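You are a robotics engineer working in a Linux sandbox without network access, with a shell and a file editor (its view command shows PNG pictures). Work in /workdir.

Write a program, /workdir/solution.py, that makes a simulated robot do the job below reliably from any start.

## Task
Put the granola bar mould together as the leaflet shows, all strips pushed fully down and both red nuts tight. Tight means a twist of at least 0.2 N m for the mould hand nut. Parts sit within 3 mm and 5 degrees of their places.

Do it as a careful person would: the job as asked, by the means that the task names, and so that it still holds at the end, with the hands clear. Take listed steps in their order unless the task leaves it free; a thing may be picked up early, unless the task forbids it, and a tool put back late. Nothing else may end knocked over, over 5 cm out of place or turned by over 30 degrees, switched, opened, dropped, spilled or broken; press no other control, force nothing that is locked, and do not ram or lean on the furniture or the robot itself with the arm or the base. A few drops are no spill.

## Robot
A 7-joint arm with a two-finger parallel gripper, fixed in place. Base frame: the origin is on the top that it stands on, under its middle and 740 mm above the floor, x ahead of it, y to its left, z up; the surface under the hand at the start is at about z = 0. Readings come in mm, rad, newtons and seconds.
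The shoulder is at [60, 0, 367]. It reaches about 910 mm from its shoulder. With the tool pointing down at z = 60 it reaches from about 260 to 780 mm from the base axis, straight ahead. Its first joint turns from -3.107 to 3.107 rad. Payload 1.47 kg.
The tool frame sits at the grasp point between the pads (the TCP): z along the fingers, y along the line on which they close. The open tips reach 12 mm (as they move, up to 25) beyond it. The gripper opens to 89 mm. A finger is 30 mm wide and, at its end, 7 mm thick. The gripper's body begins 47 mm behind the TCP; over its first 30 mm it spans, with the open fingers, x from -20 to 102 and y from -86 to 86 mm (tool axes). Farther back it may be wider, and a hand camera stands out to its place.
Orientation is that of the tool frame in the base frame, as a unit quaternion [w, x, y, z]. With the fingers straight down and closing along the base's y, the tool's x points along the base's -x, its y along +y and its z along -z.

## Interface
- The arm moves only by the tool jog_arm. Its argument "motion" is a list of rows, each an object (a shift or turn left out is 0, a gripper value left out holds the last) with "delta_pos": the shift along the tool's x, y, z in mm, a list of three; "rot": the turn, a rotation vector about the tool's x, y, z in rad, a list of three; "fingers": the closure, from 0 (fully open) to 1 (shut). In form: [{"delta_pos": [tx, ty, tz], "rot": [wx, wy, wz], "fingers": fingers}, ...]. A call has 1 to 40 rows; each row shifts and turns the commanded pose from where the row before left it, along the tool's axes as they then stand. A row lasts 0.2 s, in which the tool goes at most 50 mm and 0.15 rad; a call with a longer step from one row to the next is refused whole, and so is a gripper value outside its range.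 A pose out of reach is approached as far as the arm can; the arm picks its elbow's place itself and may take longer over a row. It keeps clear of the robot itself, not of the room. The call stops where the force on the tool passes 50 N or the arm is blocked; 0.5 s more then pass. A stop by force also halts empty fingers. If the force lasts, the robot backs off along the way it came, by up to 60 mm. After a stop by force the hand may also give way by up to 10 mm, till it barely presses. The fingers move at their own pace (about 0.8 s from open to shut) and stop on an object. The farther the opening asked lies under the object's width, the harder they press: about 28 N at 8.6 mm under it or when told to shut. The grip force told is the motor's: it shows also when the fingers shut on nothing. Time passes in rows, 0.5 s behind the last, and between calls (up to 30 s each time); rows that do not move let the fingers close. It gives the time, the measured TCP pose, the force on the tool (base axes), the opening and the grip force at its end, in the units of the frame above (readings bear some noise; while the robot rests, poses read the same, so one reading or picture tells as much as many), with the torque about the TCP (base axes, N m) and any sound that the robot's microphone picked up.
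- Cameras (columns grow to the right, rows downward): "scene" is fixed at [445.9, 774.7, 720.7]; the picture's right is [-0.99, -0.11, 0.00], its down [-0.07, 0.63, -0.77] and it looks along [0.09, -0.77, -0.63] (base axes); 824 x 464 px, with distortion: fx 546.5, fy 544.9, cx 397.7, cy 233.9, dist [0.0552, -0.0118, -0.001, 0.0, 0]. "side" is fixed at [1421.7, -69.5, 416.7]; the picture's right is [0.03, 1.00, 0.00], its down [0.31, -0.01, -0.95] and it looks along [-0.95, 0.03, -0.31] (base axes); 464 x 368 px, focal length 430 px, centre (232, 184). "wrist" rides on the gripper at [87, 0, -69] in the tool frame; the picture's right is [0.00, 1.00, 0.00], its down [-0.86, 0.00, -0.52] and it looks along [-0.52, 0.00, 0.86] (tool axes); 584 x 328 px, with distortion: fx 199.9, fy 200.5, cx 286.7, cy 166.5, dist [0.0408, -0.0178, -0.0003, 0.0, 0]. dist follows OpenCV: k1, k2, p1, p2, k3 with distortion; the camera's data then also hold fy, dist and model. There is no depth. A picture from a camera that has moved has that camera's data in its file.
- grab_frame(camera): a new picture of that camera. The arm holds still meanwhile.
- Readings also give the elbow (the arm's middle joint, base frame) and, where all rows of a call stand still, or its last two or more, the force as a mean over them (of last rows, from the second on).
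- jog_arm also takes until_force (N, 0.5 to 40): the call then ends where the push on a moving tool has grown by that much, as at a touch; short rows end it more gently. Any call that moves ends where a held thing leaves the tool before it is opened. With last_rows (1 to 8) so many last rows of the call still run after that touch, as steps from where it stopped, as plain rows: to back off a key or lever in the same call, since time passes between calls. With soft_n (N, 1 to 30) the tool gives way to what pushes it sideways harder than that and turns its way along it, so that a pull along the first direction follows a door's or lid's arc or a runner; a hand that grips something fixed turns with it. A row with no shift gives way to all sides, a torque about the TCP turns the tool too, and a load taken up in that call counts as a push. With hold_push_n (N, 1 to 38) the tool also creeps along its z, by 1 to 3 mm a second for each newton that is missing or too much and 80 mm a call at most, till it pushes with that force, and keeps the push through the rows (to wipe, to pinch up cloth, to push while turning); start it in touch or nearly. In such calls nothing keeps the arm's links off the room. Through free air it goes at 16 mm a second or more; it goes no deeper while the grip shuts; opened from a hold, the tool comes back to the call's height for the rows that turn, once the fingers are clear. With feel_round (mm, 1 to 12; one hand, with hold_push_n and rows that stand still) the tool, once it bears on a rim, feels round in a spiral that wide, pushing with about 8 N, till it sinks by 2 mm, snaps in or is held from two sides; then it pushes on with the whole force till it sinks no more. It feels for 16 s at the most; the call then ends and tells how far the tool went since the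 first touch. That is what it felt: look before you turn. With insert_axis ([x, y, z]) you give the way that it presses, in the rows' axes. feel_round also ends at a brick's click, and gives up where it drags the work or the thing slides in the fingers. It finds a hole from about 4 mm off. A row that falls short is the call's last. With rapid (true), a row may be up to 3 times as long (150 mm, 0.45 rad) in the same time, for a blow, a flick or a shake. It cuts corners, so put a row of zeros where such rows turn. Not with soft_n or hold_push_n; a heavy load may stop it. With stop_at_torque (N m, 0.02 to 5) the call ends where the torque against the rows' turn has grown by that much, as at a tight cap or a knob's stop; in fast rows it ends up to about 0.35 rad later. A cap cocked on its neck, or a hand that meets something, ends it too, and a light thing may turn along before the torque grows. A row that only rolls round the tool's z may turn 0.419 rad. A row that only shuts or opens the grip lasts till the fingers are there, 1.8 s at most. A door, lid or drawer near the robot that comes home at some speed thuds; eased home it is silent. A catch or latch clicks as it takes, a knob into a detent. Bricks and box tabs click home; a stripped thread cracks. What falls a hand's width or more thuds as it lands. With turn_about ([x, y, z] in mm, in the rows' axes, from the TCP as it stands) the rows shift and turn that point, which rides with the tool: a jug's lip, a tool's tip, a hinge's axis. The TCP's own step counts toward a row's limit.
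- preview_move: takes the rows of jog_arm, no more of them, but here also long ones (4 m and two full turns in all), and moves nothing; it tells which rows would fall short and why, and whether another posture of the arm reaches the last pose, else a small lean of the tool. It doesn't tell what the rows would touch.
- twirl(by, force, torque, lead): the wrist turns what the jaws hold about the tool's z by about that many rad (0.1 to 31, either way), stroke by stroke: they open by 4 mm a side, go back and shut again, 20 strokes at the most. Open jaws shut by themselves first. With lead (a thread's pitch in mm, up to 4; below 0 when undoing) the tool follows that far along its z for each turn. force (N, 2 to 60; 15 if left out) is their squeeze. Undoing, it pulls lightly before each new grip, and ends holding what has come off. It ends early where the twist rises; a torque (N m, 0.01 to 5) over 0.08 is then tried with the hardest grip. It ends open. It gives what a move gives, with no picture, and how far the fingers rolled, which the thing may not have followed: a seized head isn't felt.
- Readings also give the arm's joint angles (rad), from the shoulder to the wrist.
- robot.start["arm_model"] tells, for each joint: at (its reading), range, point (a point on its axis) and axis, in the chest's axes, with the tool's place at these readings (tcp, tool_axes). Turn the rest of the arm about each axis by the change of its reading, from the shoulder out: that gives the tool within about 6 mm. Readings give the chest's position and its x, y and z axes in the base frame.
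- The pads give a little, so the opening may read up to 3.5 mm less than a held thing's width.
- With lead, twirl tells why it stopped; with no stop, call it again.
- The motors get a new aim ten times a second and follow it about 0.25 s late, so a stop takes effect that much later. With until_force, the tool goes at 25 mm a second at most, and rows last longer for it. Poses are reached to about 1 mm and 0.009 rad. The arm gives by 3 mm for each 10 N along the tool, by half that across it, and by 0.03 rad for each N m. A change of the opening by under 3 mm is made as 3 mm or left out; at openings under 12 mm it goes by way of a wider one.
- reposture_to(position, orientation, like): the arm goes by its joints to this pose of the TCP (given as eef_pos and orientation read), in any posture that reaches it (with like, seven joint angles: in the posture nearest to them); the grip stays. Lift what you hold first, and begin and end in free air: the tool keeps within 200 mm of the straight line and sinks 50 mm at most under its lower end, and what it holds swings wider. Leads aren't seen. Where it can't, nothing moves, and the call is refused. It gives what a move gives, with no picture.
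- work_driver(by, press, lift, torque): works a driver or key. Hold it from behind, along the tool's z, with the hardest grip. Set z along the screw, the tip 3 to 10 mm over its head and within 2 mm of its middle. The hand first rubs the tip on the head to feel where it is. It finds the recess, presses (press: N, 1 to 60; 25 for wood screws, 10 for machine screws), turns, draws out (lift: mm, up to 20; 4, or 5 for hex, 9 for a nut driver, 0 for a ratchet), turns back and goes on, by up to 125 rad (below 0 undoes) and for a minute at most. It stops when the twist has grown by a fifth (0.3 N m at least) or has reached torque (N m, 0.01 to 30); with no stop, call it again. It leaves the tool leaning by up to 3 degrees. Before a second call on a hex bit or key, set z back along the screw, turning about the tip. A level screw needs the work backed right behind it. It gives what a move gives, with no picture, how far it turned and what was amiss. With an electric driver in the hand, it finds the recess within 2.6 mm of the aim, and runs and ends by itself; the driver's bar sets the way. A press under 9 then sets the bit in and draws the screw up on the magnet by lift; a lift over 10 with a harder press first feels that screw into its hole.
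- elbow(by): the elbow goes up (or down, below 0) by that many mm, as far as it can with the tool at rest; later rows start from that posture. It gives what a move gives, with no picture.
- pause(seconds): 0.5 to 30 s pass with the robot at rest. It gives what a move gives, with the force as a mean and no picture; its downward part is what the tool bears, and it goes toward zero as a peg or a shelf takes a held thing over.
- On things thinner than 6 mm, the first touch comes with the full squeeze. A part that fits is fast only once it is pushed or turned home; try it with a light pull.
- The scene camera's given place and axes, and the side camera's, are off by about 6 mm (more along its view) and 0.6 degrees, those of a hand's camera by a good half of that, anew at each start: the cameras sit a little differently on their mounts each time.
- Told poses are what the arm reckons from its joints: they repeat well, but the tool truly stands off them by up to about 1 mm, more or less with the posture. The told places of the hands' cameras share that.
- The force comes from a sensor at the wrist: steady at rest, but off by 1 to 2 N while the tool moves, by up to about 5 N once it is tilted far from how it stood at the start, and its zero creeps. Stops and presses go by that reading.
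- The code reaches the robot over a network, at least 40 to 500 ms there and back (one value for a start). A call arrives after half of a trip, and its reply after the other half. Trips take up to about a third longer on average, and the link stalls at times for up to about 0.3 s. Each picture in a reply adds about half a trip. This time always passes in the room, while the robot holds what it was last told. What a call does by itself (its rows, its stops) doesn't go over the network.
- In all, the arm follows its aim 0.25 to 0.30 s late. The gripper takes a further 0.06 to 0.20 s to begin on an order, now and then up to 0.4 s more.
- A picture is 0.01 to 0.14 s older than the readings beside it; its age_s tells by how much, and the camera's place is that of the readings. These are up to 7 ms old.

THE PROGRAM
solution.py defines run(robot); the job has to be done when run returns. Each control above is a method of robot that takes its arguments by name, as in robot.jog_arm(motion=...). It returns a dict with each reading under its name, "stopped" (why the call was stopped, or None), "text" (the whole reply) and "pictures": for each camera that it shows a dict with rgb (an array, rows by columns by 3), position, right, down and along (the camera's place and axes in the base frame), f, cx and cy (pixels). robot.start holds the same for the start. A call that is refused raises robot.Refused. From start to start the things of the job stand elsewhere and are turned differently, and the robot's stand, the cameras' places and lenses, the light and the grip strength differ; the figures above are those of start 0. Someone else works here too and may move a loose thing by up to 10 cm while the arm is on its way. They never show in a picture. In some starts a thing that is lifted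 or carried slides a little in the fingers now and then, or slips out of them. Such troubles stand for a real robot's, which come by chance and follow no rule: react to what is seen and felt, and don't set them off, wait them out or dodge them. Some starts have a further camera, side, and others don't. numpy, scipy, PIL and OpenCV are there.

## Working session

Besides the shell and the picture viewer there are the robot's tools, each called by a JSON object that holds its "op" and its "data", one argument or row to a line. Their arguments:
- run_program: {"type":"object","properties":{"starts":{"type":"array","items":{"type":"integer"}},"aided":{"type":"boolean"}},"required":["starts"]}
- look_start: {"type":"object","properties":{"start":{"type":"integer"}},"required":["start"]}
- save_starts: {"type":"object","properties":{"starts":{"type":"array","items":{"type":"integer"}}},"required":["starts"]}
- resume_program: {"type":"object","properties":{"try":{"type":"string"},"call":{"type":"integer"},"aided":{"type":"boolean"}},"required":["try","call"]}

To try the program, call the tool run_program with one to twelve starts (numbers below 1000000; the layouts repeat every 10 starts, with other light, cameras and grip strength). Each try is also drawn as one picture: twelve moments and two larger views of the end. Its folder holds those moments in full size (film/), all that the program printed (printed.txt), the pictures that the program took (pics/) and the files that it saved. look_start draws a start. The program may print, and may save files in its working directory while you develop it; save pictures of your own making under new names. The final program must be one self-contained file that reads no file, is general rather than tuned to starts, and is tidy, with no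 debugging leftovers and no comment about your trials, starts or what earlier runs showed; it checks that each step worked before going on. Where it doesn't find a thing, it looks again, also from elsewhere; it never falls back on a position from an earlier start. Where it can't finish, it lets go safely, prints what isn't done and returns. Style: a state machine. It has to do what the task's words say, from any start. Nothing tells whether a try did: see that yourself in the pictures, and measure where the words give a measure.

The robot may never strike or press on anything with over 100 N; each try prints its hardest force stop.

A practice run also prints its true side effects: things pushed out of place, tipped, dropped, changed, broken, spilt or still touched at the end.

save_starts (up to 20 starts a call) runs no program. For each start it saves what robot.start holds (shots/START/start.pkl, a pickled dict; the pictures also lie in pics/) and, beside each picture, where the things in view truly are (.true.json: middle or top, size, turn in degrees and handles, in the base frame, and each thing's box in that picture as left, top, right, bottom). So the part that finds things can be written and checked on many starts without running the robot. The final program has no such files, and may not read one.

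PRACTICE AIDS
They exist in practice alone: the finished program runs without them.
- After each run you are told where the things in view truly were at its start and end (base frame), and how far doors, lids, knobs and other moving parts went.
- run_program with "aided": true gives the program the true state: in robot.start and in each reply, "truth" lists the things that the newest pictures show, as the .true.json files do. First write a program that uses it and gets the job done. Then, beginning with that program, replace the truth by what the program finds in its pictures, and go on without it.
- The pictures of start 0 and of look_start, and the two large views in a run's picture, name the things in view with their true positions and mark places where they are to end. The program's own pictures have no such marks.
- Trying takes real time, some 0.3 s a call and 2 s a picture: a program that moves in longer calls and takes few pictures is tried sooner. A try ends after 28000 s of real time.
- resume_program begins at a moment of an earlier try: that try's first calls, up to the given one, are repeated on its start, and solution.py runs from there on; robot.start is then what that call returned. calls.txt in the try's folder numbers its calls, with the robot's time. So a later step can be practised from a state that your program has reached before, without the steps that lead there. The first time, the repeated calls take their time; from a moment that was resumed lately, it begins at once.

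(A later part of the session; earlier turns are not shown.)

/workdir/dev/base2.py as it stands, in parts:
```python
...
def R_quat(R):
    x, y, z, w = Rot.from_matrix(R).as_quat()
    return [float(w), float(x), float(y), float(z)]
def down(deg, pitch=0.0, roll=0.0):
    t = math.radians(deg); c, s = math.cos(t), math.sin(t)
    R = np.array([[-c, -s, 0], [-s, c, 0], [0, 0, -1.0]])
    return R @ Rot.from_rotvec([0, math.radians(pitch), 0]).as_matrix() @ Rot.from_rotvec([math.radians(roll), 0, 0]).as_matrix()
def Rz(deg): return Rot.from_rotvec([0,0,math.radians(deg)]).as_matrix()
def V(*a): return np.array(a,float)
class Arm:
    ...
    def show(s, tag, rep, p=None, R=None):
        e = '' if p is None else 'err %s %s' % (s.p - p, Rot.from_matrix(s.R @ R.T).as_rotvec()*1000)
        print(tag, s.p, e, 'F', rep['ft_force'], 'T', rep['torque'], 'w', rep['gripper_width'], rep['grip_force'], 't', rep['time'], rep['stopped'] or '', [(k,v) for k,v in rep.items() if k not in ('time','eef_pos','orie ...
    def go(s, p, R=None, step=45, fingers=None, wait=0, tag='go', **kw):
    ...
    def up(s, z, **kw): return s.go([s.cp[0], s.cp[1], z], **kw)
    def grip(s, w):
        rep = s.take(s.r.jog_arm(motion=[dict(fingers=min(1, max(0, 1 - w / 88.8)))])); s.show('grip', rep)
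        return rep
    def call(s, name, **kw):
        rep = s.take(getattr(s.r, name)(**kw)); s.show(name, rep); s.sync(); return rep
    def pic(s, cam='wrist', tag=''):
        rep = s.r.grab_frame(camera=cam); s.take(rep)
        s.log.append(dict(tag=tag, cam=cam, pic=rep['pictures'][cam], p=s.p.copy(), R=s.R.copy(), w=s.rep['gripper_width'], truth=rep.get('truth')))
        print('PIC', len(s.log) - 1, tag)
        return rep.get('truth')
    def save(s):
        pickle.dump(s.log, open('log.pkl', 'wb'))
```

```bash
cd /workdir; cut -c1-150 runs/011_start0/printed.txt | grep -v "^PIC" | head -100
```

```text
grip [463.6 -73.5  96.4]  F [0.0, -0.2, 0.5] T [0.05, 0.03, 0.0] w 44.0 0.0 t 302.4  [('mean force', [0.04, -0.21, 0.42])]
go [463.1 -72.5 219.9] err [-0.5  1.  -0.1] [0. 0. 0.] F [0.0, -0.3, 0.1] T [0.07, 0.01, 0.0] w 44.0 0.1 t 304.2  [('mean force', [-0.41, -0.24, 0.82]
   J [1.422, -0.86, -1.468, 2.339, -0.962, 1.162, 1.316] [79.1, -223.9, 561.9]
go [339.2 220.1 199.1] err [-0.8  0.1 -0.9] [ 0.13 -0.97  2.83] F [0.0, -0.2, 0.5] T [0.07, 0.02, 0.0] w 44.0 0.1 t 307.0  [('mean force', [-0.23, 0.3
go [404.4 238.9 109.7] err [ 0.4 -0.1 -0.3] [-0.32  4.46  1.36] F [-0.2, -0.2, 0.5] T [0.05, -0.01, 0.0] w 40.0 0.0 t 309.2  [('mean force', [0.51, 0.
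go [404.6 238.6  35.9] err [ 0.41 -0.35 -0.1 ] [-0.24  3.31  1.01] F [0.2, -0.2, 0.3] T [0.05, 0.04, 0.0] w 40.0 0.0 t 310.9  
grip [404.5 238.6  36. ]  F [-0.2, -0.1, 0.5] T [0.03, -0.01, 0.0] w 26.5 28.3 t 312.3  [('mean force', [-0.09, -0.13, 0.4])]
go [403.4 238.8 179.6] err [-0.95 -0.02 -0.4 ] [-2.8   1.56  0.81] F [0.1, 0.0, 0.1] T [0.03, 0.03, 0.0] w 26.5 27.9 t 314.8  [('mean force', [-0.32, 
go [386.7   3.7 180.8] err [0.27 0.03 0.8 ] [-1.85  0.77 -0.49] F [-0.1, 0.2, 0.2] T [0.0, 0.0, 0.0] w 26.5 27.8 t 317.2  [('mean force', [-0.22, -0.3
   J [1.286, -0.73, -1.337, 2.667, -0.937, 0.937, 1.489] [56.9, -193.2, 594.1]
go [386.5   3.7 146.1] err [0.07 0.03 0.1 ] [-1.85  0.77 -0.49] F [0.2, 0.1, 0.2] T [0.01, 0.04, 0.0] w 26.5 27.4 t 318.8  [('mean force', [0.21, 0.03
   J [1.401, -0.651, -1.515, 2.681, -1.007, 0.799, 1.518] [82.0, -181.1, 602.2]
insert [386.8   3.8 136.4] err [ 0.37  0.13 18.4 ] [-1.85  0.77 -0.49] F [-0.1, -0.5, 0.7] T [0.08, 0.03, 0.0] w 26.0 27.8 t 321.1 stopped in row 8: t
depth left -1.5999999999999943
[('mould hand nut', [386.0, 4.0, 115.0], 138.0, 3, [104.0, 125.0]), ('mould hand nut', [335.0, 296.0, 14.0], 140.0, 0, [4.0, 24.0])]
roll 1.0 [386.6   3.3 136.3]  F [0.1, -0.2, 0.2] T [0.05, 0.02, 0.0] w 26.0 28.0 t 322.9  
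   J [1.424, -0.424, -1.545, 2.709, -0.819, 0.606, 2.389] [94.1, -125.9, 635.0]
grip [386.5   3.4 136.3]  F [-0.2, -0.1, 0.2] T [0.04, -0.01, 0.0] w 36.0 0.1 t 324.3  [('mean force', [-0.13, -0.05, 0.19])]
roll -3.2 [386.7   3.9 136.6]  F [-0.2, -0.3, 0.3] T [0.08, -0.02, 0.0] w 36.0 0.0 t 326.7  
   J [1.452, -1.002, -1.566, 2.651, -1.278, 1.072, -0.525] [82.9, -250.9, 524.7]
grip [386.3   3.5 136.3]  F [-1.5, -0.4, 0.4] T [0.05, 0.08, 0.0] w 26.5 28.1 t 328.1  [('mean force', [-0.79, -0.41, 0.5])]
roll 3.2 [386.4   3.6 135.5]  F [-1.5, -0.1, -2.6] T [0.03, 0.03, -0.03] w 26.0 27.8 t 331.3  
   J [1.433, -0.443, -1.557, 2.705, -0.834, 0.618, 2.398] [95.0, -130.9, 632.0]
grip [385.2   3.5 134.3]  F [-0.1, 0.0, 0.4] T [0.03, -0.01, 0.0] w 36.0 0.0 t 334.0  [('mean force', [-0.4, -0.09, 0.04])]
[('mould hand nut', [386.0, 3.0, 104.0], -105.0, 0, [94.0, 114.0]), ('mould hand nut', [335.0, 296.0, 14.0], 140.0, 0, [4.0, 24.0]), ('bar mould slab'
roll -3.2 [386.5   3.8 136.2]  F [0.1, -0.2, -0.1] T [0.06, 0.02, 0.0] w 36.0 0.1 t 336.9  
   J [1.452, -1.007, -1.566, 2.651, -1.281, 1.079, -0.532] [83.1, -251.9, 523.8]
grip [386.4   3.8 136. ]  F [0.0, -0.2, 0.4] T [0.06, 0.0, 0.0] w 26.5 28.1 t 338.3  [('mean force', [-0.03, -0.22, 0.31])]
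roll 3.2 [386.1   2.7 135.5]  F [0.7, -3.6, 0.4] T [-0.05, 0.0, 0.02] w 26.0 28.0 t 340.7  
   J [1.426, -0.452, -1.557, 2.707, -0.848, 0.62, 2.41] [94.0, -133.1, 631.0]
grip [387.    3.7 136.4]  F [0.0, -0.5, 0.1] T [0.09, 0.0, 0.0] w 36.0 0.0 t 342.1  [('mean force', [-0.16, -1.31, -0.55])]
roll -3.2 [386.5   3.7 136.3]  F [-0.1, -0.3, 0.3] T [0.08, -0.01, 0.0] w 36.0 0.0 t 344.6  
   J [1.452, -1.016, -1.566, 2.651, -1.285, 1.086, -0.525] [83.0, -253.1, 521.7]
grip [386.3   4.2 137.5]  F [-1.6, -0.2, 4.5] T [0.03, 0.06, -0.03] w 0.0 22.7 t 346.2  [('mean force', [-1.42, -0.28, 3.46])]
roll 3.2 [386.5   3.8 137.4]  F [0.1, -0.1, 1.0] T [0.07, 0.01, 0.0] w 0.0 22.6 t 347.9 stopped in row 2: the held thing left the tool; the commanded 
   J [1.45, -0.92, -1.566, 2.655, -1.23, 1.009, 0.171] [84.1, -237.9, 545.2]
grip [386.5   3.9 137.3]  F [0.0, -0.1, 0.3] T [0.04, 0.01, 0.0] w 36.0 0.1 t 349.5  [('mean force', [0.1, -0.4, 0.83])]
[('mould hand nut', [386.0, 3.0, 103.0], 46.0, 0, [93.0, 113.0]), ('mould hand nut', [335.0, 296.0, 14.0], 140.0, 0, [4.0, 24.0]), ('bar mould slab', 
grip [386.5   3.8 137.3]  F [0.1, -0.1, 0.3] T [0.04, 0.02, 0.0] w 50.0 0.0 t 351.0  [('mean force', [-0.05, -0.27, 0.44])]
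go [386.4   3.7 200.2] err [-0.1 -0.1  0.2] [0. 0. 0.] F [0.0, -0.3, -0.1] T [0.07, 0.01, -0.01] w 50.0 0.1 t 352.6  [('mean force', [-0.24, -0.38, 0.
[('mould hand nut', [386.0, 3.0, 103.0], 46.0, 0, [93.0, 113.0]), ('mould hand nut', [335.0, 296.0, 14.0], 140.0, 0, [4.0, 24.0]), ('bar mould slab', 
go [334.7 295.6 109.8] err [-0.3 -0.4 -0.2] [-1.85  0.77 -0.49] F [-0.2, 0.0, 0.1] T [0.03, -0.02, 0.0] w 40.0 0.1 t 356.4  [('mean force', [-0.18, 0.
go [334.8 295.9  35.8] err [ 0.04  0.22 -0.2 ] [-0.74  0.31  1.65] F [-0.3, -0.5, 0.5] T [0.1, -0.02, 0.0] w 40.0 0.1 t 358.2  
grip [334.7 295.8  35.9]  F [-0.1, -0.4, 0.5] T [0.07, 0.01, 0.0] w 26.5 28.1 t 359.6  [('mean force', [-0.13, -0.44, 0.42])]
go [334.3 295.5 179.9] err [-0.48 -0.26 -0.1 ] [-0.59  0.25  1.32] F [-0.2, -0.3, 0.2] T [0.08, -0.02, 0.0] w 26.5 27.8 t 362.0  [('mean force', [-0.2
go [ 541.4 -150.   179.8] err [ 0.83  0.47 -0.2 ] [-2.61 -1.08  1.36] F [-0.1, -0.1, 0.4] T [0.05, -0.01, 0.0] w 26.5 27.9 t 365.3  [('mean force', [0
   J [1.702, -0.908, -1.81, 2.012, -1.016, 1.126, 1.145] [141.8, -229.9, 537.9]
go [ 540.4 -149.8  145.8] err [-0.17  0.67 -0.1 ] [-1.85  0.77  1.36] F [-0.1, -0.2, 0.4] T [0.06, -0.01, 0.0] w 26.5 28.0 t 366.9  [('mean force', [0
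   J [1.738, -0.944, -1.887, 2.025, -1.077, 1.068, 1.173] [150.0, -235.0, 526.1]
insert [ 540.7 -150.9  126.1] err [ 0.13 -0.43  8.2 ] [-1.85  0.77  1.36] F [-0.2, -0.4, 0.7] T [0.04, 0.0, 0.0] w 26.0 27.8 t 370.1 stopped in row 12
depth left -11.800000000000011
[('mould hand nut', [386.0, 3.0, 103.0], 46.0, 0, [93.0, 113.0]), ('mould hand nut', [540.0, -151.0, 104.0], 138.0, 0, [94.0, 114.0])]
roll 1.0 [ 540.5 -150.9  125.9]  F [1.0, -3.5, 0.5] T [0.04, 0.06, 0.01] w 26.0 27.7 t 371.9  
   J [1.827, -0.846, -2.039, 2.035, -0.986, 0.93, 2.133] [165.0, -216.1, 543.0]
grip [ 540.3 -149.6  125.6]  F [0.0, 0.1, 0.2] T [0.01, 0.01, 0.0] w 36.0 0.2 t 373.0  [('mean force', [0.43, -1.06, 0.25])]
roll -3.2 [ 540.6 -150.5  126.5]  F [0.0, -0.3, 0.1] T [0.07, 0.01, -0.01] w 36.0 0.0 t 375.4  
   J [1.695, -1.178, -1.785, 2.005, -1.285, 1.223, -0.953] [144.8, -267.1, 469.1]
grip [ 540.7 -150.2  126. ]  F [1.0, -0.3, 0.0] T [0.07, 0.02, 0.0] w 25.5 27.9 t 376.9  [('mean force', [0.71, -0.2, 0.05])]
roll 3.2 [ 540.4 -151.6  125. ]  F [1.3, -2.0, 0.1] T [0.02, -0.01, -0.03] w 25.5 27.5 t 379.2  
   J [1.817, -0.855, -2.03, 2.037, -1.0, 0.932, 2.136] [162.9, -217.9, 541.1]
grip [ 540.5 -150.4  126.4]  F [0.1, -0.2, 0.3] T [0.06, 0.03, 0.0] w 36.0 0.0 t 380.6  [('mean force', [0.43, -0.81, -0.48])]
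[('mould hand nut', [386.0, 3.0, 103.0], 46.0, 0, [93.0, 113.0]), ('mould hand nut', [540.0, -151.0, 103.0], -103.0, 0, [93.0, 113.0]), ('bar mould sl
roll -3.2 [ 541.1 -150.   126.1]  F [-0.2, 0.0, 0.5] T [0.03, -0.02, 0.0] w 36.0 0.0 t 383.4  
   J [1.695, -1.183, -1.782, 2.004, -1.288, 1.227, -0.955] [145.2, -267.1, 466.9]
grip [ 540.8 -149.9  125.9]  F [-0.3, -0.3, 0.7] T [0.06, 0.0, -0.03] w 26.0 27.8 t 384.8  [('mean force', [-0.39, -0.02, 0.43])]
roll 3.2 [ 540.2 -151.5  125.4]  F [2.6, -3.7, 0.1] T [0.04, 0.01, 0.02] w 26.0 28.2 t 387.3  
   J [1.815, -0.857, -2.028, 2.039, -1.005, 0.932, 2.142] [163.0, -218.0, 541.0]
grip [ 540.4 -150.3  126.3]  F [-0.1, -0.1, 0.1] T [0.04, 0.01, 0.0] w 36.0 0.0 t 388.4  [('mean force', [0.65, -1.0, -0.6])]
roll -3.2 [ 540.1 -150.1  126. ]  F [-0.2, -0.3, 0.3] T [0.07, 0.0, 0.0] w 36.0 0.0 t 391.0  
   J [1.693, -1.182, -1.784, 2.007, -1.286, 1.225, -0.953] [144.0, -266.9, 468.0]
grip [ 540.6 -150.3  125.9]  F [-0.1, 0.0, 0.8] T [0.04, -0.04, -0.01] w 26.5 28.1 t 392.4  [('mean force', [0.46, -0.05, 0.56])]
roll 3.2 [ 540.6 -150.9  125.3]  F [1.3, -3.2, 0.3] T [0.03, -0.03, 0.0] w 26.0 28.0 t 394.8  
   J [1.813, -0.866, -2.021, 2.037, -1.014, 0.942, 2.149] [163.0, -220.2, 538.9]
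grip [ 540.2 -149.9  126.1]  F [0.1, -0.1, 0.5] T [0.05, 0.03, -0.01] w 36.0 0.1 t 396.2  [('mean force', [0.53, -0.93, -0.41])]
roll -3.2 [ 540.5 -150.7  125.6]  F [0.1, 0.1, 0.4] T [0.01, 0.04, 0.0] w 36.0 0.1 t 398.8  
   J [1.691, -1.196, -1.775, 2.004, -1.297, 1.237, -0.953] [144.0, -268.0, 464.0]
grip [ 540.6 -150.6  125.7]  F [0.2, -0.1, 0.6] T [0.03, 0.03, -0.01] w 26.5 27.8 t 400.2  [('mean force', [0.13, 0.07, 0.6])]
roll 3.2 [ 540.3 -151.6  125.1]  F [0.7, -2.9, 0.4] T [0.03, -0.08, 0.02] w 26.0 27.7 t 402.6  
   J [1.808, -0.871, -2.018, 2.037, -1.018, 0.944, 2.147] [161.9, -221.2, 539.1]
grip [ 540.4 -150.   126.2]  F [0.2, -0.2, 0.4] T [0.06, 0.04, 0.0] w 36.0 0.0 t 404.2  [('mean force', [0.34, -1.3, -0.53])]
[('mould hand nut', [386.0, 3.0, 103.0], 46.0, 0, [93.0, 113.0]), ('mould hand nut', [540.0, -151.0, 101.0], 76.0, 0, [91.0, 111.0]), ('bar mould slab
roll -3.2 [ 541.  -150.6  126.1]  F [0.3, -0.2, 0.6] T [0.06, 0.05, 0.0] w 36.0 0.0 t 407.1  
   J [1.693, -1.194, -1.777, 2.002, -1.293, 1.237, -0.953] [144.9, -267.8, 464.8]
grip [ 540.9 -149.8  126.8]  F [0.8, 0.1, 0.4] T [0.07, -0.01, -0.02] w 26.5 27.6 t 408.3  [('mean force', [0.54, -0.01, 0.34])]
roll 3.2 [ 540.4 -151.   126. ]  F [1.1, -3.2, 0.4] T [-0.05, 0.0, 0.02] w 26.0 27.6 t 410.7  
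   J [1.805, -0.876, -2.009, 2.035, -1.021, 0.951, 2.149] [162.0, -222.1, 538.0]
grip [ 540.4 -150.1  125.9]  F [0.1, -0.2, 0.6] T [0.07, 0.03, -0.01] w 36.0 0.0 t 412.1  [('mean force', [0.19, -1.13, 0.54])]
roll -3.2 [ 540.8 -149.9  126. ]  F [-0.2, -0.1, 0.2] T [0.04, 0.0, -0.01] w 36.0 0.1 t 414.4  
   J [1.688, -1.201, -1.772, 2.005, -1.3, 1.239, -0.951] [143.8, -268.9, 463.0]
grip [ 540.9 -149.9  125.8]  F [0.8, -0.1, 0.3] T [0.01, 0.01, -0.02] w 26.5 28.1 t 415.8  [('mean force', [0.29, -0.12, 0.36])]
roll 3.2 [ 540.5 -151.5  125.2]  F [2.1, -3.0, 0.2] T [-0.07, -0.03, 0.02] w 26.0 27.8 t 418.4  
   J [1.799, -0.887, -2.004, 2.033, -1.031, 0.956, 2.152] [161.0, -224.1, 535.2]
grip [ 540.7 -149.7  126.1]  F [0.2, -0.5, 0.2] T [0.1, 0.05, 0.0] w 36.0 0.1 t 419.7  [('mean force', [0.72, -1.27, -0.69])]
roll -3.2 [ 541.1 -149.9  125.9]  F [-0.1, -0.2, 0.4] T [0.06, -0.01, 0.0] w 36.0 0.1 t 422.1  
   J [1.689, -1.197, -1.775, 2.005, -1.297, 1.236, -0.953] [144.0, -268.9, 463.8]
grip [ 541.  -150.   125.8]  F [-0.9, -0.3, 0.4] T [0.06, -0.01, -0.02] w 26.5 28.3 t 423.6  [('mean force', [-0.5, -0.13, 0.55])]
roll 3.2 [ 540.4 -151.6  125.2]  F [1.6, -3.6, 0.4] T [0.01, -0.06, 0.02] w 26.0 28.1 t 425.9  
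   J [1.801, -0.88, -2.009, 2.035, -1.026, 0.951, 2.149] [161.1, -223.0, 535.9]
grip [ 540.3 -149.9  125.9]  F [0.1, -0.4, 0.1] T [0.09, 0.03, 0.0] w 36.0 0.2 t 427.3  [('mean force', [0.47, -0.97, -0.51])]
[('mould hand nut', [386.0, 3.0, 103.0], 46.0, 0, [93.0, 113.0]), ('mould hand nut', [540.0, -151.0, 100.0], -104.0, 0, [90.0, 110.0]), ('bar mould sl
```

```bash
cd /workdir; df -h . | tail -1; ls runs/011_start0 runs/011_start0/pics | head -30; cat > dev/e11.py <<'EOF'
def run(robot):
    a = Arm(robot); a.show = lambda tag, rep, p=None, R=None: (Arm.show(a, tag, rep, p, R) if (rep['stopped'] and tag != 'insert') or rep.get('heard') else None)
    a.known = {}
    try: work(a, robot)
    finally: a.save()
def look(a, tag, cam='wrist'):
    T = a.pic(cam, tag=tag)
    for t in T:
        L = a.known.setdefault(t['name'], [])
        if not any(np.linalg.norm(V(*t['centre']) - V(*o['centre'])) < 3.5 for o in L):
            if a.started and not (a.holding == t['name']): print('   NEW', tag, t)
            L.append(t)
    return T
def near(T, name, p):
    L = [t for t in T if t['name'] == name]
    return min(L, key=lambda t: np.linalg.norm(V(*t['centre']) - p)) if L else None
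def inhand(a, name, tag):
    t = near(look(a, tag), name, a.p)
    if t: print('   HAND', name, tag, a.R.T @ (V(*t['centre']) - a.p), 'yaw', t['yaw'], 'tilt', t['tilt'], t['foot_top_z'], 'w', a.rep['gripper_width'], a.rep['grip_force'])
    return t
def slab(a, T):
    t = near(T, 'bar mould slab', a.p)
    if t: a.S = V(t['centre'][0] + .4, t['centre'][1] + .4, 0); a.yaw = t['yaw']
def elbow(a):
    e = V(*a.rep['elbow']) - V(60, 0, 0); d = (a.p - V(60, 0, 0)) * V(1, 1, 0); d /= np.linalg.norm(d)
    off = e[1] * d[0] - e[0] * d[1]
    if abs(off) > 70:
        a.call('elbow', by=150); print('   elbow', round(off), a.rep['joint angles'], a.rep['elbow'])
def lost(a, name):
    if a.rep['gripper_width'] < 2.5 or (a.rep['stopped'] and 'left' in a.rep['stopped']):
        print('   LOST', name, 'at', a.p, a.rep['stopped']); a.holding = None
        a.grip(60); a.up(max(a.p[2], 200), wait=2); T = look(a, 'lost'); look(a, 'lost', 'scene'); print([t for t in T if t['name'] == name]); return True
def work(a, robot):
    a.started = False; a.holding = None
    a.up(380)
    a.call('reposture_to', position=[520, -60, 330], orientation=R_quat(down(135)), like=[-0.13, 0.1, 0, 1.9, 0, 1.1, 0.65])
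    a.go([330, 130, 320], down(135, 20), wait=2); look(a, 'survey')
    a.go([480, -60, 320], down(135, 20), wait=2); look(a, 'survey')
    a.go([660, -200, 300], down(135, 20), wait=2); slab(a, look(a, 'survey')); look(a, 'survey', 'scene')
    a.started = True
    T0 = {k: sorted(v, key=lambda t: t['centre'][0]) for k, v in a.known.items()}
    for R, z in ((down(135, 20), 200), (down(135, -15), 190), (down(80), 190), (down(225), 180), (down(180, 0, 15), 190)):
        a.go(a.S + V(0, 0, z), R, wait=3); slab(a, look(a, 'cal'))
    jobs = [(t, 0, v) for t, v in zip(T0['long rail'], (52, 0, -52))] + [(t, u, 0) for t, u in zip(T0['end wall'] + T0['bar divider'], (83.5, -83.5, 49.2, 16.4, -16.4, -49.2))]
    jobs += [(T0['pressing plate'][0], 0, 0), (T0['clamp bar'][0], 0, 0)] + [(t, u, 0) for t, u in zip(T0['mould hand nut'], (109, -109))]
    for t, u, v in jobs:
        name = t['name']; print('JOB', name, t['centre'])
        off, tipz, opening, rise, entry, turn = {'long rail': (-12, 22, 20, 12, 6, 0), 'end wall': (-29, 17, 22, 18, 30, 90), 'bar divider': (-29, 17, 20, 18, 30, 90), 'pressing plate': (0, 22, 44, 41, 8, 0), 'clamp bar': (32, 10, 42, 63, 28, 0), 'mould hand nut': (0, 12, 40, 90, 12, 0)}[name]
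        if name == 'long rail': off = 12
        def grasp(t):
            yaw = 135 if 'nut' in name else (t['yaw'] - 45) % 180 + 45
            c = V(*t['centre']) + down(yaw)[:, 0] * off
            pitch = float(np.clip((math.hypot(c[0] - 60, c[1]) - 660) / 5, 0, 12))
            R = down(yaw, pitch)
            return V(c[0], c[1], tipz) - R[:, 2] * 25, R, pitch
        g, R, pitch = grasp(t)
        a.go(V(g[0] - (g[0] - 450) * .08, g[1], 175), down(135, 10), wait=2, fingers=0.3); elbow(a)
        t = near(look(a, 'over'), name, V(*t['centre'])); g, R, pitch = grasp(t)
        a.go(g + V(0, 0, 55), R, wait=2, fingers=1 - opening / 88.8)
        t2 = near(look(a, 'near'), name, V(*t['centre']))
        if t2['centre'] != t['centre']:
            t = t2; g, R, pitch = grasp(t); a.go(g + V(0, 0, 55), R, wait=2)
        a.go(g, R, step=10, wait=1); a.grip(0); a.holding = name
        inhand(a, name, 'held'); zg = a.p[2]
        if lost(a, name): continue
        a.up(zg + 22, step=10)
        if lost(a, name): continue
        if 'clamp' in name: a.go(a.cp + V(35, 0, 0), step=20)
        a.go(V(a.cp[0] - 30 * (pitch > 0), a.cp[1], 180), wait=2, step=30)
        if lost(a, name): continue
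        inhand(a, name, 'lifted')
        def place():
            R = down(a.yaw + turn, pitch)
            return a.S + Rz(a.yaw) @ V(u, v, 0) + down(a.yaw + turn)[:, 0] * off - R[:, 2] * 25 * V(1, 1, 0), R
        P, R = place()
        a.go(P + V(0, 0, 180), R, wait=2)
        if lost(a, name): continue
        inhand(a, name, 'above'); slab(a, a.log[-1]['truth']); P, R = place()
        zs = zg + rise
        a.go(P + V(0, 0, zs + entry + 8), R, step=25, wait=2)
        if lost(a, name): continue
        inhand(a, name, 'hover')
        a.go(P + V(0, 0, zs - 4), R, step=2, until_force=10, tag='insert'); print('   depth left %.1f' % (a.p[2] - zs))
        inhand(a, name, 'in')
        a.grip(opening - 3); a.up(190, wait=2, fingers=None); t = near(look(a, 'after'), name, a.S + Rz(a.yaw) @ V(u, v, 50))
        print('   AFTER', Rz(a.yaw).T @ (V(*t['centre']) - a.S) - V(u, v, 0), t['yaw'], t['tilt']); a.holding = None
EOF
sed -i "s/        print('PIC', len(s.log) - 1, tag)//" dev/base2.py; cat dev/base2.py dev/e11.py > solution.py
```

```text
/dev/vda        252G  1.7G   80G   3% /
runs/011_start0:
calls.txt
film
film.png
log.pkl
pics
printed.txt
solution.py

runs/011_start0/pics:
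257_wrist.json
257_wrist.png
266_wrist.json
266_wrist.png
274_wrist.json
274_wrist.png
284_wrist.json
284_wrist.png
287_wrist.json
287_wrist.png
296_wrist.json
296_wrist.png
303_wrist.json
303_wrist.png
317_wrist.json
317_wrist.png
331_wrist.json
331_wrist.png
345_wrist.json
345_wrist.png
```

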